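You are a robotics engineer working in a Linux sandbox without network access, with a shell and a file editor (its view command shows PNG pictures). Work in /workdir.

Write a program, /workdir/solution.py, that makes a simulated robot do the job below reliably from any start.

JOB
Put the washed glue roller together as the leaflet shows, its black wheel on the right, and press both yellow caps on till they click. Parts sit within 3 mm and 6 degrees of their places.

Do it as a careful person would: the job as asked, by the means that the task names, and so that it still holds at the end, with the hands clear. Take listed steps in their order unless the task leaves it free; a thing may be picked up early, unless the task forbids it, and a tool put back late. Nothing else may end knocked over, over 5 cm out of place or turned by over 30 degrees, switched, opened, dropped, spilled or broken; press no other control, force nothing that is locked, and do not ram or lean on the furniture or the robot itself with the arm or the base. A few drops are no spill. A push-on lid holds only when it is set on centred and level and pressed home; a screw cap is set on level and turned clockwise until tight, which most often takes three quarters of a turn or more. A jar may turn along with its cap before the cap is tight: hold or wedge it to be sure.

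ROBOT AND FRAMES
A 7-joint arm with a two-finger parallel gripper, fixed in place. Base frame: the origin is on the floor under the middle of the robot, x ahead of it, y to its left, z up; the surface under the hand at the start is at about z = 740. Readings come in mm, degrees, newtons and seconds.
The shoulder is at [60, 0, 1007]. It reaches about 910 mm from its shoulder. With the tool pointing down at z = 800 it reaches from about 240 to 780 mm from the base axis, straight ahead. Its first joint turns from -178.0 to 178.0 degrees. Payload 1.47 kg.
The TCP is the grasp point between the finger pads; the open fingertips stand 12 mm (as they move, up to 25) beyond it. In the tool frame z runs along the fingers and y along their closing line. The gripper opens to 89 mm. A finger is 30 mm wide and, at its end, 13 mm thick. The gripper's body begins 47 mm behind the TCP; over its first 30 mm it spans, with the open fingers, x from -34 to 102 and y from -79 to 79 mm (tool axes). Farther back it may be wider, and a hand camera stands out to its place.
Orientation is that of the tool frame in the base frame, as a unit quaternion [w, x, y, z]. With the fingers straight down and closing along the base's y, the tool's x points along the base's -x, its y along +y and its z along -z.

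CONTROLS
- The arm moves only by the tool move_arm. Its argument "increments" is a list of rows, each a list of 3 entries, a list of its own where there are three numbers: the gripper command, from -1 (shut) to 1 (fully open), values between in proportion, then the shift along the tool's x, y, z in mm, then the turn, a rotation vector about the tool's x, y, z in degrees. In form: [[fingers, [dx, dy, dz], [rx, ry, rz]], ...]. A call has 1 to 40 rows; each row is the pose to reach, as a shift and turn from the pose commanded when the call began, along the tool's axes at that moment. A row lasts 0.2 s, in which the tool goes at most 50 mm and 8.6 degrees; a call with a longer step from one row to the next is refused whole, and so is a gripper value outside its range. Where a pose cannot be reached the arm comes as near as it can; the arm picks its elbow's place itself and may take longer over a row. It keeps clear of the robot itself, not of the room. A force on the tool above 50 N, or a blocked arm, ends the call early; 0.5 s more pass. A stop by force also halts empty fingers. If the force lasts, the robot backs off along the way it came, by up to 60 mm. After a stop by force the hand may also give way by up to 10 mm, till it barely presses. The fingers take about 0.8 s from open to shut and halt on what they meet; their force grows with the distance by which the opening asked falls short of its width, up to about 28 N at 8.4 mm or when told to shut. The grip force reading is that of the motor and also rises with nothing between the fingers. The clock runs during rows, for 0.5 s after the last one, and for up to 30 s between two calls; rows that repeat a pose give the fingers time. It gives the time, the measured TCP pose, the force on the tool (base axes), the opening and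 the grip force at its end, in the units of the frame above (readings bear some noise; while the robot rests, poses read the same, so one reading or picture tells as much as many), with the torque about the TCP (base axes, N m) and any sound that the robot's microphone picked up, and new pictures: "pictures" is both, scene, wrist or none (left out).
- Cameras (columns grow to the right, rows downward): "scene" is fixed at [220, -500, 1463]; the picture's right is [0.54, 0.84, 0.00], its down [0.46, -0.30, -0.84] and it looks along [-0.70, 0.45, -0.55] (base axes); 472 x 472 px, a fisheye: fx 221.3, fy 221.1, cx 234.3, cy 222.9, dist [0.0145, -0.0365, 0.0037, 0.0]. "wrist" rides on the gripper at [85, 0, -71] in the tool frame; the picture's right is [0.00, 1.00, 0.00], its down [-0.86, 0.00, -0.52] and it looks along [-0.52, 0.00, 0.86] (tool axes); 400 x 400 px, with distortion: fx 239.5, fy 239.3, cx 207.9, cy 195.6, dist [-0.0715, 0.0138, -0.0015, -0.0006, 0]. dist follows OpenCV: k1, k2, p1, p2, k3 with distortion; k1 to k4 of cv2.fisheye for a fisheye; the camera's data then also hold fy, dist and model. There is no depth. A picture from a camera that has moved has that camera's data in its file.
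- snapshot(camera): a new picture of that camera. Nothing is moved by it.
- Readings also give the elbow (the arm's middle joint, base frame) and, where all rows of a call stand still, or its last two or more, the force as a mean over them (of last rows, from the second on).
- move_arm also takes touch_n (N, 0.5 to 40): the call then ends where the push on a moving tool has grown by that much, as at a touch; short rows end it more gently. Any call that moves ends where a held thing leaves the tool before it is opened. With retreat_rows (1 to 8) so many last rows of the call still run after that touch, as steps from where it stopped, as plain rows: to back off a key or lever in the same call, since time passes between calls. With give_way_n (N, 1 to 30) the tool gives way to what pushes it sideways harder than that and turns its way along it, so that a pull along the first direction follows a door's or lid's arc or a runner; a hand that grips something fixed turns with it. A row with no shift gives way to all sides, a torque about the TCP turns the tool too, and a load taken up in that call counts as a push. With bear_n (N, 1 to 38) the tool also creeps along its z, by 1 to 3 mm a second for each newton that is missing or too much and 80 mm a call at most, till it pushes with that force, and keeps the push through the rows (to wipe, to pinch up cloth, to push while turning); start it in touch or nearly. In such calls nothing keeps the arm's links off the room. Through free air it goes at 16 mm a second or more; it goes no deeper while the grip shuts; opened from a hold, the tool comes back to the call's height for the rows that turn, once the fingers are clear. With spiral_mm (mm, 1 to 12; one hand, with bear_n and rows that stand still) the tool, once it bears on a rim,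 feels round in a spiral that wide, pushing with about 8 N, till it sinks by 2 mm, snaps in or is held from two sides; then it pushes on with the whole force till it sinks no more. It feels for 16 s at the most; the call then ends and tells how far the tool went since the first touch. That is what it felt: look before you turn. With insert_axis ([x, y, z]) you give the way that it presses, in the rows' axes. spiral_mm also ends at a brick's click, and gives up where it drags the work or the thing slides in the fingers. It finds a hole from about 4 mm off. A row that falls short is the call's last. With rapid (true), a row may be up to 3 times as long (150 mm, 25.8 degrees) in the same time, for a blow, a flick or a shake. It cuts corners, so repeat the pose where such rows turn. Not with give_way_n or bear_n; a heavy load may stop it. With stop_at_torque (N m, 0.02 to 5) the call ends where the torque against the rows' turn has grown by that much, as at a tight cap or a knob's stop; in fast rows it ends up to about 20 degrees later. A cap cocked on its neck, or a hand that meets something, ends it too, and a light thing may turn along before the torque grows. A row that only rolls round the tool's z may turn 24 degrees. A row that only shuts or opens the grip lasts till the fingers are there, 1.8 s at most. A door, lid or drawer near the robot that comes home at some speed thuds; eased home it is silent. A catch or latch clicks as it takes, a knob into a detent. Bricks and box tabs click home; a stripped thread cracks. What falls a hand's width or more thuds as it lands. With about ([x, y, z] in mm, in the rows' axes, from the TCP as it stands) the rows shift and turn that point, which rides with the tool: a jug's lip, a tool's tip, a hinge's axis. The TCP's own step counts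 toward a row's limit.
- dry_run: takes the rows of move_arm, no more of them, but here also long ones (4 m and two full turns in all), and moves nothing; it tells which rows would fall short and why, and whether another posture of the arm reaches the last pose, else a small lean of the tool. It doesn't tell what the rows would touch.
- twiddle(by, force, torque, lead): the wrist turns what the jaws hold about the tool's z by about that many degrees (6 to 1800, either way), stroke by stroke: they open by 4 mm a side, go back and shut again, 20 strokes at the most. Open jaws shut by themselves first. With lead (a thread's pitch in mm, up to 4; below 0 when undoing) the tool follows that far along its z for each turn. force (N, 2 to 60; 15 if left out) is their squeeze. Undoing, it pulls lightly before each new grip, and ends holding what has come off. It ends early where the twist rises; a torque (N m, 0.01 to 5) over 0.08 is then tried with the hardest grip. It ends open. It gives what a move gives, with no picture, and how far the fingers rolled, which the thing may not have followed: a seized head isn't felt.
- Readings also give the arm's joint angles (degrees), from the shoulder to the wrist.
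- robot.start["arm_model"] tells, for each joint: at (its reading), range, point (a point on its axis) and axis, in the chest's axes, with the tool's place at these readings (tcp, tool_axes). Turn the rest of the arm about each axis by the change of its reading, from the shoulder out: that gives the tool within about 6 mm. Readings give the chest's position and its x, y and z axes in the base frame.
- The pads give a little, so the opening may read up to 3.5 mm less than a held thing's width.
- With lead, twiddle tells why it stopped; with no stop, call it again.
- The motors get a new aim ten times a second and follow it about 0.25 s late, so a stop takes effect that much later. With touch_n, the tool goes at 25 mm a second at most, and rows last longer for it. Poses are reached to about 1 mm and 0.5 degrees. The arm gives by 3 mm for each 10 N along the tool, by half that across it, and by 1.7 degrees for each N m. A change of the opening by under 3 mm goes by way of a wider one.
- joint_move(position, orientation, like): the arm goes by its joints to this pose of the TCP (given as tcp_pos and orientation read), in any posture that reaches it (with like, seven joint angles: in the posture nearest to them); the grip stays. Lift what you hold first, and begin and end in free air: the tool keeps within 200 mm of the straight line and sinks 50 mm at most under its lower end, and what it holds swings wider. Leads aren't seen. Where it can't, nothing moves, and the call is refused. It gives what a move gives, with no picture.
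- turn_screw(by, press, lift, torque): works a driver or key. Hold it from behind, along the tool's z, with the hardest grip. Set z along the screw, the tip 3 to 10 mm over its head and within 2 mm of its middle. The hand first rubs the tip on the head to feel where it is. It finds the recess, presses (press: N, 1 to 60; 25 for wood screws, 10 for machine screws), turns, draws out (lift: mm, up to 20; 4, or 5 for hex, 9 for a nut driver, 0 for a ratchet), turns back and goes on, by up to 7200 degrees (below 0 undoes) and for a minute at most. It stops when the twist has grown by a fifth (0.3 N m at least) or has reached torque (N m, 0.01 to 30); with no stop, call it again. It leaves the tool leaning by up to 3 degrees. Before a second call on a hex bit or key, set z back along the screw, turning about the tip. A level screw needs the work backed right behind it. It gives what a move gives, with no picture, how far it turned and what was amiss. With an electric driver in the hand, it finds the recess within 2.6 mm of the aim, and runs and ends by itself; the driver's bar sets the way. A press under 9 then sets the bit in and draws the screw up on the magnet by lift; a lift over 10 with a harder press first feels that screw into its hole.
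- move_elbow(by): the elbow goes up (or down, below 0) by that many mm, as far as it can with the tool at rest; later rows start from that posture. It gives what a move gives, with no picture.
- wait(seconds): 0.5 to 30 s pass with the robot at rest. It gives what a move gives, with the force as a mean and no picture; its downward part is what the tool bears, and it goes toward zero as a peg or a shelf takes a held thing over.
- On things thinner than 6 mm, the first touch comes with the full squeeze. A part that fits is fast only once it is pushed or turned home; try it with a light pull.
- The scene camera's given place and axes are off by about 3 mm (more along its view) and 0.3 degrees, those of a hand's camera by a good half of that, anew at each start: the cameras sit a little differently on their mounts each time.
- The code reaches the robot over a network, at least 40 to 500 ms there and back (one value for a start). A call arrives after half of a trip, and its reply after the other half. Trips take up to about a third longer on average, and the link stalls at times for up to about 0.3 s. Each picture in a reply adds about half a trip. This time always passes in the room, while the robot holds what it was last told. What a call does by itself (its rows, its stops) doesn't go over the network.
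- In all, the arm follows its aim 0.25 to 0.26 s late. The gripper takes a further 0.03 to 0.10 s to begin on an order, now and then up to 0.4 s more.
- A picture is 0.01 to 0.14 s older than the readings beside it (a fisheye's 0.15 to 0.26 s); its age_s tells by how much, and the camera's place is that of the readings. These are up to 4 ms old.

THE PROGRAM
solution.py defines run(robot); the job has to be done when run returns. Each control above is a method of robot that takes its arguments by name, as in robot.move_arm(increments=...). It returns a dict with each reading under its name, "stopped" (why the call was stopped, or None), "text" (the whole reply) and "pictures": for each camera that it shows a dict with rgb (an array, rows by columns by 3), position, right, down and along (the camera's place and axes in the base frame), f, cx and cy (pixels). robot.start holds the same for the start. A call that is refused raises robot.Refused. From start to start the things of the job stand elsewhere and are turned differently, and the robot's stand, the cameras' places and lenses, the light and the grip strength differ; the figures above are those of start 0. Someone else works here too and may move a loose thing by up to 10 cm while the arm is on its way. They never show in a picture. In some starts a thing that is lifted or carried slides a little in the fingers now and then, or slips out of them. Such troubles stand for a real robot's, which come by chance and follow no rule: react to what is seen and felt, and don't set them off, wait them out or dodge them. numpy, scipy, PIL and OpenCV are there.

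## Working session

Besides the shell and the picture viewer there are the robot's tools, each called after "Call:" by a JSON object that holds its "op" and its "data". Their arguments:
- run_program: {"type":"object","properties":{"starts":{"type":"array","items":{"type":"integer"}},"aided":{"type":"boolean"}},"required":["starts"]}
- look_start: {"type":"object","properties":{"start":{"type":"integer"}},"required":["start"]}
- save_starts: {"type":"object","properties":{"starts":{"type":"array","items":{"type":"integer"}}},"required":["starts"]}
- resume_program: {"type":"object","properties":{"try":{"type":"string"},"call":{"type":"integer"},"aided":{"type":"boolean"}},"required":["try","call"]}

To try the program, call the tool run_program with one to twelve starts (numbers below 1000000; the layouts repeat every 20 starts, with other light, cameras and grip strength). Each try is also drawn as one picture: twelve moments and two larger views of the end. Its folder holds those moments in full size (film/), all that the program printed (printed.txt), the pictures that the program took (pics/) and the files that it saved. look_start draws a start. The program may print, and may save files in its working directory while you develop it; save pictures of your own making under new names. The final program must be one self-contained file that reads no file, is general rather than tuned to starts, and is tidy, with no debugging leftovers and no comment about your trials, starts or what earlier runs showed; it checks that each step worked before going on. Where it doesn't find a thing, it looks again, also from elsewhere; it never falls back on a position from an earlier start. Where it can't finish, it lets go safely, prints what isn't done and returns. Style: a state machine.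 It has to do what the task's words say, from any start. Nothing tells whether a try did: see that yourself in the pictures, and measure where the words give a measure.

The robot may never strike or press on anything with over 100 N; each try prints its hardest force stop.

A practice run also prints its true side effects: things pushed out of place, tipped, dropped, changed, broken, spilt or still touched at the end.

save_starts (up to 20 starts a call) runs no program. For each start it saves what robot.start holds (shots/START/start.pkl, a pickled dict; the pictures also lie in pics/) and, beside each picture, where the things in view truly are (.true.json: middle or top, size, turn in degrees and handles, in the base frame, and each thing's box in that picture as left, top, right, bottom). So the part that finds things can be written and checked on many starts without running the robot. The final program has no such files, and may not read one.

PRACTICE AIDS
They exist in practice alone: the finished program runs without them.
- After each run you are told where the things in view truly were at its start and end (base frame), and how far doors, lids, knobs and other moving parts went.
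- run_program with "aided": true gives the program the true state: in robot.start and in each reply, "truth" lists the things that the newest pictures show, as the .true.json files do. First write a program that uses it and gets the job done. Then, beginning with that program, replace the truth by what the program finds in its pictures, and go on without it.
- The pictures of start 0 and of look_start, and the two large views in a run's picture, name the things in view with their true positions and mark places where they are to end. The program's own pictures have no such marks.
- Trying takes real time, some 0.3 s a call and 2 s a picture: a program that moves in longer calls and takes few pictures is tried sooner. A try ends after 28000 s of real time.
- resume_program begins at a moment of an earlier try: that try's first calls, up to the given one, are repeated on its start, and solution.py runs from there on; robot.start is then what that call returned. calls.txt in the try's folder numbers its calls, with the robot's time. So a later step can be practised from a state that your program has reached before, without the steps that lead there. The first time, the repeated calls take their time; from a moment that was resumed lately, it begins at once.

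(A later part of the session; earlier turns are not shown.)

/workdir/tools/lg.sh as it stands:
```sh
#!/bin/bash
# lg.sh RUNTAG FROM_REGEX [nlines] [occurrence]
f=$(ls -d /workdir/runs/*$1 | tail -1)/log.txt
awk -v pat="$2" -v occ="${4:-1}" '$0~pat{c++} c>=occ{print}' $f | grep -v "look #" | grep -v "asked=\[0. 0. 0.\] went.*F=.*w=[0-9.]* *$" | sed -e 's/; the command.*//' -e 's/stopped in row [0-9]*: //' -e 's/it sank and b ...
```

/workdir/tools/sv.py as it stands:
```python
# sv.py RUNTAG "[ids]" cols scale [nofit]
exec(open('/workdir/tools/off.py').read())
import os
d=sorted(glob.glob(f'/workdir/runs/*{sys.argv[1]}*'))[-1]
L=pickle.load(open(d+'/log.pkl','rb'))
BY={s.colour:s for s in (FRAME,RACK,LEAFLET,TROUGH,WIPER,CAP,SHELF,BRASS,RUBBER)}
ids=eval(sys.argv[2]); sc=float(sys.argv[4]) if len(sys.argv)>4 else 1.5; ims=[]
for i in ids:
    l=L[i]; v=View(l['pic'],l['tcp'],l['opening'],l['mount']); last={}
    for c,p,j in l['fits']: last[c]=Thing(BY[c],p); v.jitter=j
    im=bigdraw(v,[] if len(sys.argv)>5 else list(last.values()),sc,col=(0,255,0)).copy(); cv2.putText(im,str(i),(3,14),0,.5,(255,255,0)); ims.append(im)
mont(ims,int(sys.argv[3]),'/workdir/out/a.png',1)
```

Call:
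{"op": "run_program", "data": {"starts": [152,158,165,166,167,168,169,170,171,172,173,174], "aided": true}}

```text
start 152: the program ran to its end; ended at 456 s after 261 calls; force stops 0; side effects: none; picture: runs/037_start152/film.png
truly, at the start (base frame, mm): roller frame middle [437.0, 76.0, 793.0], turned -34.0 degrees; glue trough middle [332.0, 374.0, 754.0], turned -48.0 degrees; glue wiper middle [498.0, -140.0, 774.0], turned -90.0 degrees; brass roller middle [344.0, -149.0, 778.0], turned -90.0 degrees; rubber roller middle [424.0, -140.0, 774.0], turned -90.0 degrees; feed shelf middle [480.0, 369.0, 745.0], turned 75.0 degrees; bearing cap middle [688.0, 289.0, 750.0], turned 104.0 degrees; bearing cap middle [502.0, 241.0, 750.0], turned 176.0 degrees; roller leaflet middle [679.0, -39.0, 873.0], turned -85.0 degrees
truly, at the end (base frame, mm): roller frame middle [437.0, 76.0, 793.0], turned -34.0 degrees; glue trough middle [444.0, 87.0, 766.0], turned 146.0 degrees; glue wiper middle [458.0, 108.0, 814.0], turned -35.0 degrees; brass roller middle [452.0, 82.0, 796.0], turned -34.0 degrees; rubber roller middle [444.0, 88.0, 828.0], turned -34.0 degrees; feed shelf middle [413.0, 42.0, 811.0], turned -34.0 degrees; bearing cap middle [504.0, 47.0, 849.0], turned 145.0 degrees; bearing cap middle [385.0, 128.0, 849.0], turned 146.0 degrees; roller leaflet middle [679.0, -39.0, 873.0], turned -85.0 degrees
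The glue roller is put together.

start 158: the program ran to its end; ended at 421 s after 265 calls; force stops 0; side effects: none; picture: runs/037_start158/film.png
truly, at the start (base frame, mm): roller frame middle [407.0, 120.0, 793.0], turned -13.0 degrees; glue trough middle [327.0, 352.0, 754.0], turned -65.0 degrees; glue wiper middle [498.0, -90.0, 774.0], turned -90.0 degrees; brass roller middle [344.0, -99.0, 778.0], turned -90.0 degrees; rubber roller middle [424.0, -90.0, 774.0], turned -90.0 degrees; feed shelf middle [470.0, 304.0, 745.0], turned 89.0 degrees; bearing cap middle [459.0, 444.0, 750.0], turned 116.0 degrees; bearing cap middle [533.0, 336.0, 750.0], turned 71.0 degrees; roller leaflet middle [717.0, 208.0, 873.0], turned -102.0 degrees
truly, at the end (base frame, mm): roller frame middle [407.0, 120.0, 793.0], turned -13.0 degrees; glue trough middle [409.0, 134.0, 766.0], turned 167.0 degrees; glue wiper middle [415.0, 157.0, 814.0], turned -14.0 degrees; brass roller middle [420.0, 131.0, 796.0], turned -13.0 degrees; rubber roller middle [411.0, 133.0, 828.0], turned -13.0 degrees; feed shelf middle [398.0, 79.0, 811.0], turned -13.0 degrees; bearing cap middle [480.0, 116.0, 849.0], turned 167.0 degrees; bearing cap middle [341.0, 150.0, 849.0], turned 167.0 degrees; roller leaflet middle [717.0, 208.0, 873.0], turned -102.0 degrees
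The glue roller is put together.

start 165: the program ran to its end; ended at 440 s after 260 calls; force stops 0; side effects: none; picture: runs/037_start165/film.png
truly, at the start (base frame, mm): roller frame middle [389.0, -26.0, 793.0], turned -97.0 degrees; glue trough middle [336.0, 273.0, 754.0], turned 69.0 degrees; glue wiper middle [498.0, -240.0, 774.0], turned -90.0 degrees; brass roller middle [344.0, -249.0, 778.0], turned -90.0 degrees; rubber roller middle [424.0, -240.0, 774.0], turned -90.0 degrees; feed shelf middle [507.0, 288.0, 745.0], turned -85.0 degrees; bearing cap middle [439.0, 217.0, 750.0], turned -69.0 degrees; bearing cap middle [467.0, 143.0, 750.0], turned -132.0 degrees; roller leaflet middle [686.0, 55.0, 873.0], turned -93.0 degrees
truly, at the end (base frame, mm): roller frame middle [389.0, -26.0, 793.0], turned -97.0 degrees; glue trough middle [402.0, -27.0, 766.0], turned 83.0 degrees; glue wiper middle [427.0, -31.0, 814.0], turned -97.0 degrees; brass roller middle [401.0, -36.0, 796.0], turned -97.0 degrees; rubber roller middle [402.0, -27.0, 828.0], turned 83.0 degrees; feed shelf middle [346.0, -21.0, 811.0], turned -97.0 degrees; bearing cap middle [393.0, -99.0, 849.0], turned -97.0 degrees; bearing cap middle [411.0, 44.0, 849.0], turned -97.0 degrees; roller leaflet middle [686.0, 55.0, 873.0], turned -93.0 degrees
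The glue roller is put together.

start 166: the program ran to its end; ended at 589 s after 279 calls; force stops 0; side effects: none; picture: runs/037_start166/film.png
truly, at the start (base frame, mm): roller frame middle [522.0, 122.0, 793.0], turned -2.0 degrees; glue trough middle [471.0, 378.0, 754.0], turned -77.0 degrees; glue wiper middle [606.0, -87.0, 774.0], turned -92.0 degrees; brass roller middle [494.0, -99.0, 778.0], turned -90.0 degrees; rubber roller middle [574.0, -90.0, 774.0], turned -90.0 degrees; feed shelf middle [604.0, 416.0, 745.0], turned -102.0 degrees; bearing cap middle [755.0, 434.0, 750.0], turned -49.0 degrees; bearing cap middle [571.0, 254.0, 750.0], turned 128.0 degrees
truly, at the end (base frame, mm): roller frame middle [522.0, 122.0, 793.0], turned -2.0 degrees; glue trough middle [522.0, 137.0, 766.0], turned 178.0 degrees; glue wiper middle [524.0, 161.0, 814.0], turned -2.0 degrees; brass roller middle [532.0, 135.0, 796.0], turned -2.0 degrees; rubber roller middle [522.0, 136.0, 828.0], turned -2.0 degrees; feed shelf middle [521.0, 80.0, 811.0], turned 178.0 degrees; bearing cap middle [595.0, 133.0, 849.0], turned -2.0 degrees; bearing cap middle [451.0, 139.0, 849.0], turned 178.0 degrees; roller leaflet middle [858.0, 89.0, 873.0], turned -83.0 degrees
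The glue roller is put together.

start 167: the program ran to its end; ended at 469 s after 270 calls; force stops 0; side effects: none; picture: runs/037_start167/film.png
truly, at the start (base frame, mm): roller frame middle [307.0, 409.0, 793.0], turned -31.0 degrees; glue trough middle [85.0, 459.0, 754.0], turned -67.0 degrees; glue wiper middle [522.0, 253.0, 774.0], turned -45.0 degrees; brass roller middle [419.0, 138.0, 778.0], turned -45.0 degrees; rubber roller middle [469.0, 201.0, 774.0], turned -45.0 degrees; feed shelf middle [145.0, 536.0, 745.0], turned -46.0 degrees; bearing cap middle [198.0, 643.0, 750.0], turned 154.0 degrees; bearing cap middle [231.0, 704.0, 750.0], turned -152.0 degrees; roller leaflet middle [534.0, 537.0, 873.0], turned -39.0 degrees
truly, at the end (base frame, mm): roller frame middle [307.0, 409.0, 793.0], turned -31.0 degrees; glue trough middle [314.0, 422.0, 766.0], turned 150.0 degrees; glue wiper middle [326.0, 442.0, 814.0], turned -31.0 degrees; brass roller middle [322.0, 417.0, 796.0], turned -31.0 degrees; rubber roller middle [314.0, 421.0, 828.0], turned -31.0 degrees; feed shelf middle [286.0, 373.0, 811.0], turned 149.0 degrees; bearing cap middle [376.0, 385.0, 849.0], turned 149.0 degrees; bearing cap middle [252.0, 458.0, 849.0], turned 149.0 degrees; roller leaflet middle [534.0, 537.0, 873.0], turned -39.0 degrees
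The glue roller is put together.

start 168: the program ran to its end; ended at 456 s after 281 calls; force stops 0; side effects: none; picture: runs/037_start168/film.png
truly, at the start (base frame, mm): roller frame middle [278.0, 406.0, 793.0], turned -37.0 degrees; glue trough middle [33.0, 598.0, 754.0], turned 174.0 degrees; glue wiper middle [516.0, 314.0, 774.0], turned -58.0 degrees; brass roller middle [419.0, 208.0, 778.0], turned -45.0 degrees; rubber roller middle [469.0, 271.0, 774.0], turned -45.0 degrees; feed shelf middle [176.0, 533.0, 745.0], turned 34.0 degrees; bearing cap middle [127.0, 711.0, 750.0], turned -9.0 degrees; bearing cap middle [324.0, 629.0, 750.0], turned 56.0 degrees; roller leaflet middle [590.0, 526.0, 873.0], turned -28.0 degrees
truly, at the end (base frame, mm): roller frame middle [278.0, 406.0, 793.0], turned -37.0 degrees; glue trough middle [284.0, 418.0, 766.0], turned 143.0 degrees; glue wiper middle [300.0, 436.0, 814.0], turned -37.0 degrees; brass roller middle [293.0, 412.0, 796.0], turned -37.0 degrees; rubber roller middle [285.0, 417.0, 828.0], turned -37.0 degrees; feed shelf middle [252.0, 372.0, 811.0], turned 143.0 degrees; bearing cap middle [228.0, 460.0, 849.0], turned -36.0 degrees; bearing cap middle [343.0, 373.0, 849.0], turned -37.0 degrees
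The glue roller is put together.

start 169: the program ran to its end; ended at 452 s after 273 calls; force stops 0; side effects: none; picture: runs/037_start169/film.png
truly, at the start (base frame, mm): roller frame middle [332.0, 447.0, 793.0], turned -17.0 degrees; glue trough middle [16.0, 578.0, 754.0], turned 150.0 degrees; glue wiper middle [522.0, 324.0, 774.0], turned -45.0 degrees; brass roller middle [419.0, 208.0, 778.0], turned -45.0 degrees; rubber roller middle [469.0, 271.0, 774.0], turned -45.0 degrees; feed shelf middle [80.0, 649.0, 745.0], turned 139.0 degrees; bearing cap middle [246.0, 671.0, 750.0], turned -102.0 degrees; bearing cap middle [188.0, 513.0, 750.0], turned 89.0 degrees; letter w block middle [631.0, -18.0, 757.0], turned -43.0 degrees; letter o block middle [677.0, 28.0, 757.0], turned -45.0 degrees
truly, at the end (base frame, mm): roller frame middle [332.0, 447.0, 793.0], turned -17.0 degrees; glue trough middle [337.0, 459.0, 766.0], turned -16.0 degrees; glue wiper middle [342.0, 483.0, 814.0], turned -17.0 degrees; brass roller middle [344.0, 457.0, 796.0], turned -17.0 degrees; rubber roller middle [335.0, 460.0, 828.0], turned 163.0 degrees; feed shelf middle [320.0, 406.0, 811.0], turned -17.0 degrees; bearing cap middle [404.0, 439.0, 849.0], turned 163.0 degrees; bearing cap middle [267.0, 481.0, 849.0], turned -17.0 degrees; roller leaflet middle [571.0, 602.0, 873.0], turned -49.0 degrees
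The glue roller is put together.

start 170: the program ran to its end; ended at 626 s after 295 calls; force stops 0; side effects: none; picture: runs/037_start170/film.png
truly, at the start (base frame, mm): roller frame middle [285.0, 324.0, 793.0], turned 158.0 degrees; glue trough middle [92.0, 450.0, 754.0], turned 113.0 degrees; glue wiper middle [557.0, 218.0, 774.0], turned -45.0 degrees; brass roller middle [454.0, 102.0, 778.0], turned -45.0 degrees; rubber roller middle [505.0, 165.0, 774.0], turned -45.0 degrees; feed shelf middle [174.0, 556.0, 745.0], turned -161.0 degrees; bearing cap middle [317.0, 711.0, 750.0], turned -81.0 degrees; bearing cap middle [314.0, 504.0, 750.0], turned 27.0 degrees; roller leaflet middle [513.0, 536.0, 873.0], turned -48.0 degrees
truly, at the end (base frame, mm): roller frame middle [285.0, 324.0, 793.0], turned 158.0 degrees; glue trough middle [281.0, 311.0, 766.0], turned -22.0 degrees; glue wiper middle [271.0, 289.0, 814.0], turned -22.0 degrees; brass roller middle [272.0, 315.0, 796.0], turned 158.0 degrees; rubber roller middle [280.0, 312.0, 828.0], turned -22.0 degrees; feed shelf middle [300.0, 364.0, 811.0], turned 159.0 degrees; bearing cap middle [213.0, 338.0, 849.0], turned 159.0 degrees; bearing cap middle [347.0, 285.0, 849.0], turned -22.0 degrees; roller leaflet middle [513.0, 536.0, 873.0], turned -48.0 degrees
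trough: it is not where it was
rubber roller: it did not go in
The glue roller is put together.

start 171: the program ran to its end; ended at 819 s after 412 calls; force stops 0; side effects: none; picture: runs/037_start171/film.png
truly, at the start (base frame, mm): roller frame middle [359.0, 425.0, 793.0], turned 41.0 degrees; glue trough middle [177.0, 544.0, 754.0], turned -61.0 degrees; glue wiper middle [578.0, 308.0, 774.0], turned -48.0 degrees; brass roller middle [490.0, 208.0, 778.0], turned -45.0 degrees; rubber roller middle [540.0, 271.0, 774.0], turned -45.0 degrees; feed shelf middle [238.0, 670.0, 745.0], turned -115.0 degrees; bearing cap middle [384.0, 738.0, 750.0], turned -120.0 degrees; bearing cap middle [315.0, 557.0, 750.0], turned -127.0 degrees
truly, at the end (base frame, mm): roller frame middle [359.0, 425.0, 793.0], turned 41.0 degrees; glue trough middle [350.0, 434.0, 766.0], turned -139.0 degrees; glue wiper middle [334.0, 454.0, 814.0], turned 41.0 degrees; brass roller middle [357.0, 441.0, 796.0], turned 41.0 degrees; rubber roller middle [350.0, 436.0, 828.0], turned 41.0 degrees; feed shelf middle [387.0, 394.0, 811.0], turned -139.0 degrees; bearing cap middle [296.0, 388.0, 849.0], turned -139.0 degrees; bearing cap middle [404.0, 483.0, 849.0], turned -139.0 degrees; roller leaflet middle [609.0, 593.0, 873.0], turned -41.0 degrees
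brass roller: it did not go in
right cap: the hand has no room to grip it
right cap: the fingers did not close on it
right cap: the hand has no room to grip it
right cap: the hand has no room to grip it
right cap: it is not where it was
The glue roller is put together.

start 172: the program ran to its end; ended at 468 s after 281 calls; force stops 0; side effects: none; picture: runs/037_start172/film.png
truly, at the start (base frame, mm): roller frame middle [437.0, 76.0, 793.0], turned -34.0 degrees; glue trough middle [332.0, 374.0, 754.0], turned -48.0 degrees; glue wiper middle [498.0, -140.0, 774.0], turned -90.0 degrees; brass roller middle [344.0, -149.0, 778.0], turned -90.0 degrees; rubber roller middle [424.0, -140.0, 774.0], turned -90.0 degrees; feed shelf middle [480.0, 369.0, 745.0], turned 75.0 degrees; bearing cap middle [688.0, 289.0, 750.0], turned 104.0 degrees; bearing cap middle [502.0, 241.0, 750.0], turned 176.0 degrees; metal spacer middle [462.0, -459.0, 755.0], turned -90.0 degrees; letter o block middle [398.0, -459.0, 757.0], turned -90.0 degrees; letter w block middle [334.0, -459.0, 757.0], turned -88.0 degrees; letter f block middle [462.0, -515.0, 757.0], turned -89.0 degrees; letter a block middle [398.0, -515.0, 757.0], turned -90.0 degrees; letter e block middle [334.0, -515.0, 757.0], turned -87.0 degrees; letter u block middle [462.0, -571.0, 757.0], turned -89.0 degrees; letter e block middle [398.0, -571.0, 757.0], turned -88.0 degrees
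truly, at the end (base frame, mm): roller frame middle [437.0, 76.0, 793.0], turned -34.0 degrees; glue trough middle [446.0, 87.0, 766.0], turned 146.0 degrees; glue wiper middle [458.0, 108.0, 814.0], turned -34.0 degrees; brass roller middle [452.0, 82.0, 796.0], turned -34.0 degrees; rubber roller middle [444.0, 88.0, 828.0], turned -34.0 degrees; feed shelf middle [413.0, 41.0, 811.0], turned -34.0 degrees; bearing cap middle [504.0, 47.0, 849.0], turned 146.0 degrees; bearing cap middle [385.0, 128.0, 849.0], turned 146.0 degrees; roller leaflet middle [679.0, -39.0, 873.0], turned -85.0 degrees
right cap: it is not where it was
The glue roller is put together.

start 173: the program ran to its end; ended at 484 s after 289 calls; force stops 0; side effects: none; picture: runs/037_start173/film.png
truly, at the start (base frame, mm): roller frame middle [367.0, 424.0, 793.0], turned -168.0 degrees; glue trough middle [134.0, 529.0, 754.0], turned 82.0 degrees; glue wiper middle [593.0, 324.0, 774.0], turned -45.0 degrees; brass roller middle [490.0, 208.0, 778.0], turned -45.0 degrees; rubber roller middle [540.0, 271.0, 774.0], turned -45.0 degrees; feed shelf middle [313.0, 684.0, 745.0], turned 32.0 degrees; bearing cap middle [168.0, 692.0, 750.0], turned -99.0 degrees; bearing cap middle [378.0, 639.0, 750.0], turned -137.0 degrees
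truly, at the end (base frame, mm): roller frame middle [367.0, 424.0, 793.0], turned -168.0 degrees; glue trough middle [369.0, 411.0, 766.0], turned 12.0 degrees; glue wiper middle [375.0, 387.0, 814.0], turned 12.0 degrees; brass roller middle [360.0, 409.0, 796.0], turned -167.0 degrees; rubber roller middle [369.0, 411.0, 828.0], turned 13.0 degrees; feed shelf middle [357.0, 466.0, 811.0], turned 12.0 degrees; bearing cap middle [440.0, 426.0, 849.0], turned -168.0 degrees; bearing cap middle [299.0, 395.0, 849.0], turned -168.0 degrees; roller leaflet middle [670.0, 541.0, 873.0], turned -37.0 degrees
left cap: it is not where it was
The glue roller is put together.

start 174: the program ran to its end; ended at 460 s after 271 calls; force stops 0; side effects: none; picture: runs/037_start174/film.png
truly, at the start (base frame, mm): roller frame middle [343.0, 376.0, 793.0], turned 146.0 degrees; glue trough middle [274.0, 581.0, 754.0], turned -44.0 degrees; glue wiper middle [593.0, 324.0, 774.0], turned -45.0 degrees; brass roller middle [490.0, 208.0, 778.0], turned -45.0 degrees; rubber roller middle [540.0, 271.0, 774.0], turned -45.0 degrees; feed shelf middle [404.0, 581.0, 745.0], turned -38.0 degrees; bearing cap middle [267.0, 709.0, 750.0], turned 104.0 degrees; bearing cap middle [347.0, 662.0, 750.0], turned -57.0 degrees
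truly, at the end (base frame, mm): roller frame middle [343.0, 376.0, 793.0], turned 146.0 degrees; glue trough middle [335.0, 365.0, 766.0], turned 146.0 degrees; glue wiper middle [322.0, 345.0, 814.0], turned -34.0 degrees; brass roller middle [327.0, 370.0, 796.0], turned 146.0 degrees; rubber roller middle [335.0, 365.0, 828.0], turned -34.0 degrees; feed shelf middle [367.0, 412.0, 811.0], turned -34.0 degrees; bearing cap middle [276.0, 405.0, 849.0], turned 146.0 degrees; bearing cap middle [395.0, 325.0, 849.0], turned -34.0 degrees; roller leaflet middle [522.0, 688.0, 873.0], turned -45.0 degrees
The glue roller is put together.
```

```bash
cd /workdir && grep -h "^== withdraw" runs/037_*/log.txt | awk '{print $NF}' | tr '\n' ' '; echo; tools/lg.sh 037_start171 "== locate .right cap" 90 | grep -vE "^ fit|misfit|== (recover|review|choose)" | sed 's/ cpu=.*//' | cut -c1-140 | head -60
```

```text
mem=317 mem=326 mem=345 mem=341 mem=361 mem=348 mem=350 mem=368 mem=396 mem=347 mem=353 mem=340 
== locate [right cap] t=382.2
 inspect #57 [383.4 737.6 749.8] up=[0. -0. 1.] sup=0.79 cr=0.59 cl=0.55 x=0.34 TRUE ([384.0, 738.0, 750.0], 0)
== hunt [right cap] t=394.5
 search yellow -> [383.8 737.2 749.6] up=[-1. -0. -0.] sup=1.00 cr=0.61 cl=0.64 x=0.71 1s
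 inspect #59 [383.3 737.5 749.8] up=[-0. 0. 1.] sup=0.94 cr=0.74 cl=0.63 x=0.44 TRUE ([384.0, 738.0, 750.0], 0)
 search yellow -> [383.4 737.3 749.6] up=[-1. 0. -0.] sup=0.92 cr=0.69 cl=0.59 x=0.36 4s
 inspect #64 [383.8 737.3 749.8] up=[-0. 0. 1.] sup=0.98 cr=0.69 cl=0.65 x=0.57 TRUE ([384.0, 738.0, 750.0], 0)
 search yellow -> [387.3 735.3 753.7] up=[0. 1. -0.] sup=0.48 cr=0.35 cl=0.34 x=0.35 4s
!! Trouble(the hand has no room to grip it)
== locate [right cap] t=432.3
 inspect #66 [386.5 738.8 754.4] up=[-0.24 0.2 0.95] sup=0.69 cr=0.41 cl=0.42 x=0.76 TRUE ([384.0, 738.0, 750.0], 0)
 search yellow -> [385.5 737.8 749.6] up=[-1. -0. -0.] sup=0.92 cr=0.57 cl=0.57 x=0.61 1s
 plan w=28+9 lean=32/16 drop=0 cost=10.9 staging=False at=[375. 740. 786.] goalup=[-0. -0. 1.]
== pick [right cap] t=449.4
 mv t=461.4 {touch_n: 5} asked=[17.7 16.9 -40.3] went=[17.4 18.3 -39.9] F=[-0.8, 0.0, 0.4] w=37.2 
 mv t=464.2 {touch_n: 5} asked=[9. 7.7 -19.] went=[8.9 8.4 -19.3] F=[0.0, 0.6, 1.0] w=37.2 
!! Trouble(the fingers did not close on it)
 mv t=474.1 {give_way_n: 3, touch_n: 20} asked=[0. -0. 103.9] went=[0.1 -1.8 104.8] F=[-0.4, 0.2, -0.2] w=36.9 
== locate [right cap] t=474.1
 inspect #70 [382.5 740.4 752.6] up=[-0.98 0.21 -0.04] sup=0.46 cr=0.02 cl=0.30 x=0.09 TRUE ([398.0, 733.0, 750.0], 0)
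== hunt [right cap] t=485.4
 search yellow -> [398.1 732.8 749.6] up=[-1. -0. -0.] sup=0.87 cr=0.73 cl=0.65 x=0.83 1s
 inspect #72 [398.1 732.4 749.8] up=[0. 0. 1.] sup=0.94 cr=0.80 cl=0.67 x=0.91 TRUE ([398.0, 733.0, 750.0], 0)
 search yellow -> [401.5 731.1 753.7] up=[0. 1. -0.] sup=0.56 cr=0.39 cl=0.35 x=0.42 4s
!! Trouble(the hand has no room to grip it)
== locate [right cap] t=496.1
 inspect #74 [398.3 732.6 749.9] up=[0. 0. 1.] sup=0.93 cr=0.69 cl=0.65 x=0.81 TRUE ([398.0, 733.0, 750.0], 0)
 search yellow -> [394.3 733.4 753.7] up=[-0. 1. -0.] sup=0.53 cr=0.35 cl=0.33 x=0.31 3s
!! Trouble(the hand has no room to grip it)
== hunt [right cap] t=513.1
 search yellow -> [399.8 731.1 753.7] up=[0. 1. -0.] sup=0.54 cr=0.37 cl=0.32 x=0.31 3s
 inspect #76 [401.4 731.1 754.] up=[0.02 1. -0.01] sup=0.63 cr=0.51 cl=0.46 x=0.52 TRUE ([398.0, 733.0, 750.0], 0)
 search yellow -> [315.5 556.6 749.8] up=[0. -0. 1.] sup=0.80 cr=0.58 cl=0.48 x=0.67 2s
 inspect #81 [315.9 556.3 749.8] up=[0. -0. 1.] sup=0.87 cr=0.72 cl=0.56 x=0.82 TRUE ([315.0, 557.0, 750.0], 0)
 plan w=20+20 lean=0/0 drop=0 cost=0.0 staging=False at=[316. 556. 771.] goalup=[0. 0. 1.]
== pick [right cap] t=553.4
 mv t=564.2 {touch_n: 5} asked=[-0.7 0.4 -47.7] went=[-0.4 0.8 -48.] F=[-0.7, -0.2, -0.3] w=40.4 
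!! Trouble(it is not where it was)
 mv t=570.9 {give_way_n: 3, touch_n: 20} asked=[0. -0. 97.2] went=[0.7 -0.9 97.] F=[-0.6, 0.6, -0.1] w=40.4 
== locate [right cap] t=570.9
 inspect #85 [338.7 554.4 751.3] up=[-0.99 -0.02 -0.16] sup=0.11 cr=0.01 cl=0.04 x=0.13 TRUE ([308.0, 627.0, 750.0], 0)
== hunt [right cap] t=580.5
 search yellow -> [307.7 627.2 749.7] up=[0. 0. 1.] sup=0.80 cr=0.70 cl=0.46 x=0.86 1s
 inspect #87 [307.6 627. 749.9] up=[0.01 0. 1.] sup=0.86 cr=0.79 cl=0.51 x=0.91 TRUE ([308.0, 627.0, 750.0], 0)
```

```bash
cd /workdir && tools/lg.sh 037_start171 "== take_stock" 12 | cut -c1-120; tools/lg.sh 037_start171 "== locate .left cap" 30 | grep -vE "^ fit|misfit|== (recover|review|choose)" | sed 's/ cpu=.*//' | cut -c1-140 | head -20; python3 tools/sv.py 037_start171 "[0,1,2,56,57,58]" 3 1.2
```

```text
== take_stock [trough] t=46.3 cpu=7 mem=276
 search white -> [546.4 514.9 740.1] up=[0. -0.5 0.87] sup=0.84 cr=0.64 cl=0.65 x=0.58 1s
 search white -> [1005.7 171.6 740.] up=[-0. -0.5 0.87] sup=0.45 cr=0.13 cl=0.18 x=0.26 1s
 search oak -> [540.3 270.7 740.1] up=[-0. 0. 1.] sup=0.80 cr=0.72 cl=0.43 x=0.84 2s
 search yellow -> [384.1 737. 749.8] up=[0. -0. 1.] sup=0.87 cr=0.80 cl=0.53 x=0.86 0s
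 search yellow -> [384.2 738.2 749.8] up=[-0. -0. 1.] sup=0.79 cr=0.56 cl=0.59 x=0.76 0s
 search beech -> [238. 670. 744.7] up=[0. 0. 1.] sup=0.89 cr=0.87 cl=0.58 x=0.87 1s
 search grey -> [177.2 545.4 754.] up=[-0. -0. 1.] sup=0.70 cr=0.66 cl=0.35 x=0.74 3s
== locate [trough] t=46.3 cpu=15 mem=276
 inspect #10 [177.2 544.5 754.] up=[-0. -0. 1.] sup=0.96 cr=0.90 cl=0.48 x=0.97 TRUE ([177.0, 544.0, 754.0], 0)
== choose_grasp [trough] t=65.3 cpu=15 mem=276
 misfit 204.6 mm 78.5 deg [-172.7 109.2 -11.9]
== locate [left cap] t=645.2
 inspect #96 [398.5 732.8 749.8] up=[0. 0. 1.] sup=0.91 cr=0.79 cl=0.62 x=0.81 TRUE ([398.0, 733.0, 750.0], 0)
 plan w=33.499258166594245+14 lean=53/53 drop=0 cost=36.2 staging=True at=[392. 729. 778.] goalup=[0. 0. 1.]
== pick [left cap] t=657.6
 mv t=670.7 {touch_n: 5} asked=[31.4 21.9 -28.8] went=[31.6 21.1 -28.] F=[-0.6, -0.5, 0.1] w=47.0 
 mv t=673.5 {touch_n: 5} asked=[16.1 9.3 -14.3] went=[14.4 8.7 -14.3] F=[0.3, -0.5, 0.4] w=47.1 
 mv t=678.4 {give_way_n: 3, touch_n: 20} asked=[0. 0. 45.] went=[0.9 0.2 43.2] F=[0.1, 0.4, 0.1] w=34.3 lift=43.6 
 hand #99 [0.3 -0.4 0.4 -0.2 -0.3 0.1] sup=0.91 cl=0.54
== set_down [left cap] t=678.4
 mv t=687.9 {touch_n: 3} asked=[0. 0. -30.] went=[-0.3 -0.3 -24.8] F=[-0.1, -0.7, 0.7] w=34.3 lift=-0.6 TOUCH
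 mv t=692.5 {give_way_n: 3, touch_n: 20} asked=[-0. -0. 40.] went=[-0.3 1. 39.5] F=[0.1, -0.5, 0.1] w=39.5 
== locate [left cap] t=692.5
 inspect #101 [275.8 511.6 749.8] up=[0. 0. 1.] sup=0.81 cr=0.66 cl=0.51 x=0.93 TRUE ([276.0, 512.0, 750.0], 0)
 plan w=20+20 lean=0/0 drop=0 cost=0.0 staging=False at=[276. 512. 771.] goalup=[0. 0. 1.]
== pick [left cap] t=705.0
 mv t=715.4 {touch_n: 5} asked=[-1.3 0.5 -47.8] went=[-3. 0.5 -49.3] F=[-0.3, 0.2, -0.3] w=39.9 
 mv t=718.2 {touch_n: 5} asked=[1.7 0.9 -21.9] went=[0.9 -0.5 -22.7] F=[0.4, -0.4, -0.8] w=39.9 
 mv t=723.2 {give_way_n: 3, touch_n: 20} asked=[0. 0. 45.] went=[0.8 0.7 47.] F=[-0.5, 0.4, 0.8] w=19.7 lift=-53.9 
```

View /workdir/out/a.png

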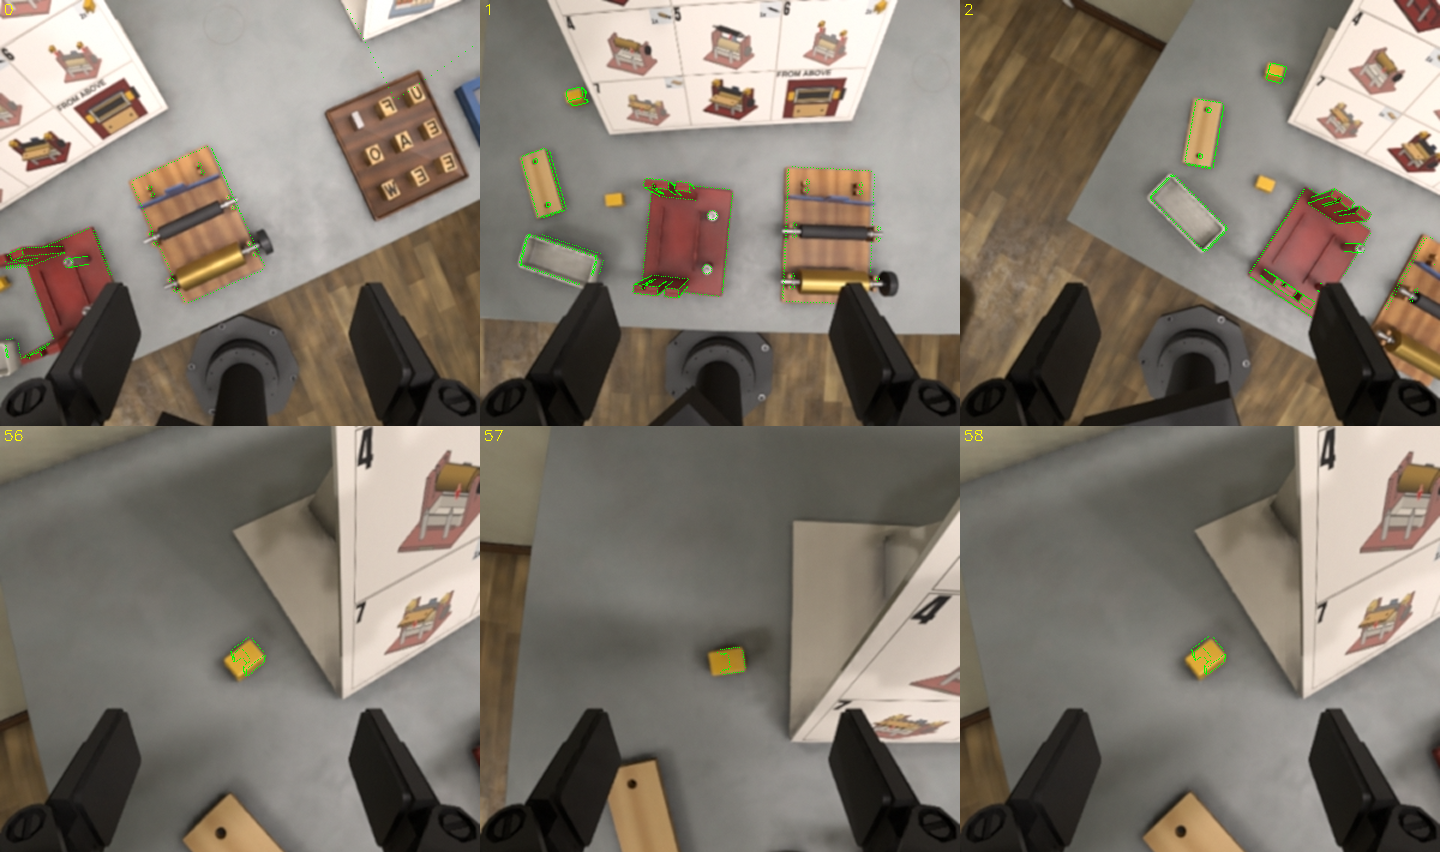

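```bash
cd /workdir; wc -l src/*.py; cat src/40_search.py
```

```text
   92 src/10_geometry.py
  383 src/20_shapes.py
  257 src/30_vision.py
  256 src/40_search.py
  213 src/45_plan.py
  103 src/50_arm.py
  583 src/60_job.py
 1887 total


# ---------------------------------------------------------------- searching

def thinned(points, count):
    return np.linspace(0, len(points) - 1, min(count, len(points))).astype(int)


def tolerance(shape):
    """How coarsely a shape may be searched for."""
    return 12.0 if shape is LEAFLET else 3.0


def colour_marks(thing, view, others, edges):
    """Visible points with the colour they should have: on the thing, on its mark, and round it."""
    camera, shape, gap = view.camera, thing.shape, 2 * tolerance(thing.shape)
    eye = camera[:3, 3]
    marks = []
    for colour, local in ((shape.colour, shape.patches), ("black", shape.black_patches)):
        points = apply(thing.pose, local)
        points = points[~thing.hides(eye, points, -0.3) & view.shows(points, view.project(points), others)]
        marks.append((points[thinned(points, 30)], view.likeness(colour)))
    points, _, normals, _ = edges
    keep = thinned(points, 40)
    aside = gap * normals[keep] @ camera[:3, :2].T
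    halo = np.vstack([points[keep] + aside, points[keep] - aside])
    if shape.colour == "grey":
        around = np.maximum(view.likeness("grey"), view.likeness("red"))
    else:
        around = view.open_field - view.likeness(shape.colour)
    return marks + [(halo[~thing.hides(eye, eye + 3 * (halo - eye), 0.6 * gap)], around)]


def agreement(thing, views, others, moves=np.eye(4)[None]):
    """How well edges and colours agree with the thing after each of the moves (in the base frame)."""
    sums, counts = np.zeros((2, 4, len(moves)))
    for view in views:
        edges = points, _, normals, _ = view.edges_of(thing, others)
        if len(points) < 8:
            continue
        keep = thinned(points, 70)
        layers = np.round(np.degrees(np.arctan2(normals[keep, 1], normals[keep, 0])) / 22.5).astype(int) % 8
        reach = tolerance(thing.shape) * view.data["f"] / norm(thing.position - view.camera[:3, 3])
        outline = points[keep], view.edginess(int(np.clip(round(reach), 1, 7)))
        for k, (marks, image) in enumerate([outline] + colour_marks(thing, view, others, edges)):
            spots = view.spots(marks, moves)
            counts[k] += view.open_field.take(spots).sum(1)
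            sums[k] += image.take(spots + (0 if k else layers * view.open_field.size)).sum(1)
    edge, inner = sums[0] / (counts[0] + 12), sums[1] / (counts[1] + 1)
    if thing.shape.rolls:       # a barrel shines, and shows its colour less purely
        inner = np.minimum(1.45 * inner, 1)
    black, halo = (sums[2:] + 1) / (counts[2:] + 1)
    return edge, (0.05 + 0.95 * inner) * (0.4 + 0.6 * black) * (0.2 + 0.8 * halo)


def credit(thing, views, others):
    """How sure it is that a fitted thing is there, from 0 to 1."""
    return thing.support * thing.seen / (thing.seen + 8) * agreement(thing, views, others)[1][0]


def refit(thing, views, others, slack=None, span=10):
    """A copy of the thing, fitted to the views from up to so many pixels off, with its credit."""
    copy = Thing(thing.shape, thing.pose, slack or thing.slack, thing.slack_axes)
    align(copy, views, others, span)
    fit([copy], views, others, first=[thing.pose])
    copy.credit = credit(copy, views, others)
    return copy


def settle(thing, views, others, slack=Thing.ON_TABLE):
    """A loose part fitted to the views. It is taken to lie another way only where that fits clearly better."""
    best = refit(thing, views, others, slack)
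    askew = refit(best, views, others, Thing.FREE)
    before, after = (apply(levelled(thing.shape, t.pose), thing.shape.shell) for t in (best, askew))
    if askew.clarity > 1.1 * best.clarity and norm(after - before).max() > (3.5 if best.sure else 2):
        best = askew
    return best


def seam_shows(cap, views, others):
    """Whether the upper face of a cap that lies on its side has the dark line where its leg begins."""
    across = np.copysign(9.6, cap.pose[2, 0])
    lines = apply(cap.pose, [[(across, y, z) for y in np.linspace(-10, 10, 15)] for z in np.arange(-5, 1.1, 0.5)])
    dips = []
    for view in views:
        pixels = view.project(lines)
        if view.shows(lines[6], pixels[6], others).all():
            light = np.log(1 + cv2.remap(view.smooth, pixels.astype(np.float32), None, cv2.INTER_LINEAR).sum(2)).mean(1)
            dips.append(((light[:-8] + light[8:]) / 2 - light[4:-4]).max())
    return bool(dips) and np.median(dips) > 0.02


def right_way_up(thing, views, others):
    """Of the poses that give a fitted thing much the same outline, the one that the views bear out."""
    def merit(rival):
        if rival.shape is CAP and abs(rival.pose[2, 0]) > 0.7:
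            return rival.evidence * (2 if seam_shows(rival, views, others) else 0.5)
        return rival.evidence * (1 + 0.04 * rival.pose[2, 2])

    rivals = [refit(Thing(thing.shape, thing.pose @ other), views, others, (1, 1, 0.5, 0.5, 0.5, 2), span=3)
              for other in [np.eye(4)] + thing.shape.lookalikes]
    return max(rivals, key=merit)


def overlaps(thing, others):
    """Whether a thing would stand well inside one of the others."""
    points = apply(thing.pose, thing.shape.shell)
    samples = np.array_split(points[np.random.default_rng(0).permutation(len(points))], 6)
    return any(max(other.shape.clearance(apply(inverse(other.pose), sample), 1.0) for sample in samples)
               < -0.8 * tolerance(other.shape) for other in others)


def best_views(position, views, others, count):
    """The views that show most of what lies round a place, the sharpest first."""
    ring = position + np.array([radius * direction(a) for a in range(0, 360, 45) for radius in (20, 60)])
    merits = [view.shows(ring, view.project(ring), others).mean() / norm(position - view.camera[:3, 3])
              for view in views]
    return [views[i] for i in np.argsort(merits)[::-1][:count] if merits[i] >= 0.3 * max(merits)]


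CELL = 6.0
GRID = np.stack(np.meshgrid(np.arange(-300, 1100, CELL), np.arange(-700, 1100, CELL), [TABLE]), -1)[:, :, 0]


def from_above(views, images, height=0.0, others=(), region=np.ones(GRID.shape[:2], bool)):
    """The mean of the views' images, laid out on a region of the grid at that height over the table."""
    points = GRID[region] + height * Z
    total, shown = np.zeros(len(points)), np.zeros(len(points))
    for view, image in zip(views, images):
        spots = view.spots(points)[0]
        field = view.open_field.take(spots) > 0
        for other in others:
            field[field] = ~other.hides(view.camera[:3, 3], points[field], 1.0)
        total += image.take(spots) * field
        shown += field
    result = np.zeros(region.shape, np.float32)
    result[region] = total / np.maximum(shown, 1)
    return result


def table_top(views):
    """Which cells of the grid lie on the table: the rectangle round the large grey stretches."""
    grey = from_above(views, [view.likeness("table") for view in views]) > 0.7
    reach = norm((GRID - SHOULDER)[..., :2])
    grey = cv2.morphologyEx((grey & (reach > 260)).astype(np.uint8), cv2.MORPH_OPEN, np.ones((7, 7)))
    contours, _ = cv2.findContours(grey, cv2.RETR_EXTERNAL, cv2.CHAIN_APPROX_SIMPLE)
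    if contours:
        largest = max(map(cv2.contourArea, contours))
        box = cv2.minAreaRect(np.vstack([c for c in contours if cv2.contourArea(c) > 0.2 * largest]))
        cv2.fillConvexPoly(grey, np.round(cv2.boxPoints(box)).astype(np.int32), 2)
    return (grey == 2) & (reach < 950)


def traces(shape, view, others):
    """The pixels that may show the shape. Grey counts only at an edge, or where it covers something else."""
    past_leaflet = view.field_past([thing for thing in others if thing.shape is LEAFLET])
    image = view.likeness(shape.colour) * cv2.erode(past_leaflet, np.ones((13, 13)))
    if shape.colour == "grey":
        covering = 1 - view.field_past([thing for thing in others if thing.shape in (FRAME, RACK)])
        image = cv2.erode(image, np.ones((5, 5))) * np.maximum(view.edginess(1).max(0), covering)
    return cv2.dilate(image, np.ones((3, 3)))


def likely_places(shape, views, others, region, heights, count):
    """Places over a region of the grid where the shape's colour gathers, the likeliest first."""
    images = [traces(shape, view, others) for view in views]
    size = min(shape.radius, 150) / CELL
    shares = np.array([cv2.GaussianBlur(share, (0, 0), 0.4 * size) - 0.7 * cv2.GaussianBlur(share, (0, 0), 1.2 * size)
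                       for share in (from_above(views, images, height, others, region) for height in heights)])
    places = []
    while len(places) < count and shares.max() > 0.005:
        level, *cell = np.unravel_index(shares.argmax(), shares.shape)
        place = GRID[tuple(cell)]
        places.append(place + heights[level] * Z)
        shares[:, norm(GRID - place) < max(0.45 * shape.radius, 20)] = 0
    return places


def floor_under(place, things):
    """The height of the table at a place, or of the base plate that stands there."""
    plates = [thing.shape.high[0, 2] for thing in things if thing.shape in (RACK, FRAME)
              and thing.shape.clearance(apply(inverse(thing.pose), [(*place[:2], TABLE + 2)]), 1.0) < 0]
    return TABLE + max(plates, default=0)


def guesses_at(shape, start, views, others, rises=(0,)):
    """The best poses, each with a score, among those shifted from the start and turned about the vertical."""
    step = 1.3 * tolerance(shape)
    count = min(3 + shape.radius // (2 * step), 11)
    offsets = step * np.arange(-count, count + 1)
    moves = np.array([shift(x, y, z) for x in offsets for y in offsets for z in rises])
    middle = apply(start, shape.patches).mean(0) * (1, 1, 0)
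    symmetric = any((start @ twin @ inverse(start))[2, 2] > 0.99 for twin in shape.twins[1:])
    yaws = np.arange(0, 180 if symmetric else 360, min(15.0, np.degrees(2.6 * tolerance(shape) / shape.radius)))
    if shape is LEAFLET:
        yaws = azimuth(middle) - 90 + yaws[yaws < 130] - 65
    guesses = []
    for yaw in yaws:
        at = shift(*middle) @ turn(z=yaw) @ shift(*-middle) @ start
        scores = np.multiply(*agreement(Thing(shape, at), views[:2], others, moves))
        guesses.append((scores.max(), moves[scores.argmax()] @ at))
    peaks = [g for k, g in enumerate(guesses) if g[0] >= max(guesses[k - 1][0], guesses[(k + 1) % len(guesses)][0])]
    return sorted(peaks, key=lambda guess: -guess[0])[:2]


def most_credible(things, others):
    possible = [thing for thing in things if thing.crosswise > 0.15 and not overlaps(thing, others)]
    return max(possible, key=credit_of, default=None)


def credit_of(thing):
    return thing.credit if thing else 0.0


def search(shape, views, others, region, rests=None):
    """The most credible thing of that shape that lies on the floor of a region of the grid, or None."""
    best = None
    height = apply(shape.rests[0], shape.patches)[:, 2].mean()
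    places = likely_places(shape, views, others, region, [height, height + 14], 6)  # on the table or a base plate
    rests = rests or shape.rests
    for place, rest in [*itertools.product(places[:3], rests), *itertools.product(places[3:], rests[:2])]:
        near, middle = best_views(place, views, others, 3), apply(rest, shape.patches).mean(0)
        start = shift(*(place - middle)[:2], floor_under(place, others)) @ rest
        found = [refit(Thing(shape, at), near, others, span=4 + tolerance(shape))
                 for _, at in guesses_at(shape, start, near, others)]
        best = max(best, most_credible(found, others), key=credit_of)
        if credit_of(best) > (0.55 if rest is rests[-1] else 0.75) and best.sure:
            break
    return best


def attitudes(shape):
    """Turns that tip a shape every way, about 25 degrees apart; of those that look the same, one."""
    if shape.rolls:
        return [turn(y=pitch) for pitch in ((0, 20, 40, -20, -40) if len(shape.twins) == 1 else (0, 20, 40))]
    kept = []
    for x, y in itertools.product(np.arange(0, 360, 22.5), np.arange(-90, 91, 22.5)):
        tipped = turn(y=y) @ turn(x=x)
        if all((other @ twin)[2, :3] @ tipped[2, :3] < 0.94 for other in kept for twin in shape.twins):
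            kept.append(tipped)
    return kept


def search_askew(shape, views, others, region):
    """The same for a thing that leans on others or lies on top of them."""
    found = []
    for place in likely_places(shape, views, others, region, range(10, 131, 15), 2):
        near, guesses = best_views(place, views, others, 4), []
        for attitude in attitudes(shape):
            start = shift(*place - apply(attitude, shape.patches).mean(0)) @ attitude
            guesses += guesses_at(shape, start, near, others, (-10, 0, 10))
        for _, at in sorted(guesses, key=lambda guess: -guess[0])[:8]:
            found.append(refit(refit(Thing(shape, at), near, others, Thing.FREE, span=12), near, others))
        if any(thing.sure for thing in found):
            break
    return most_credible(found, others)
```

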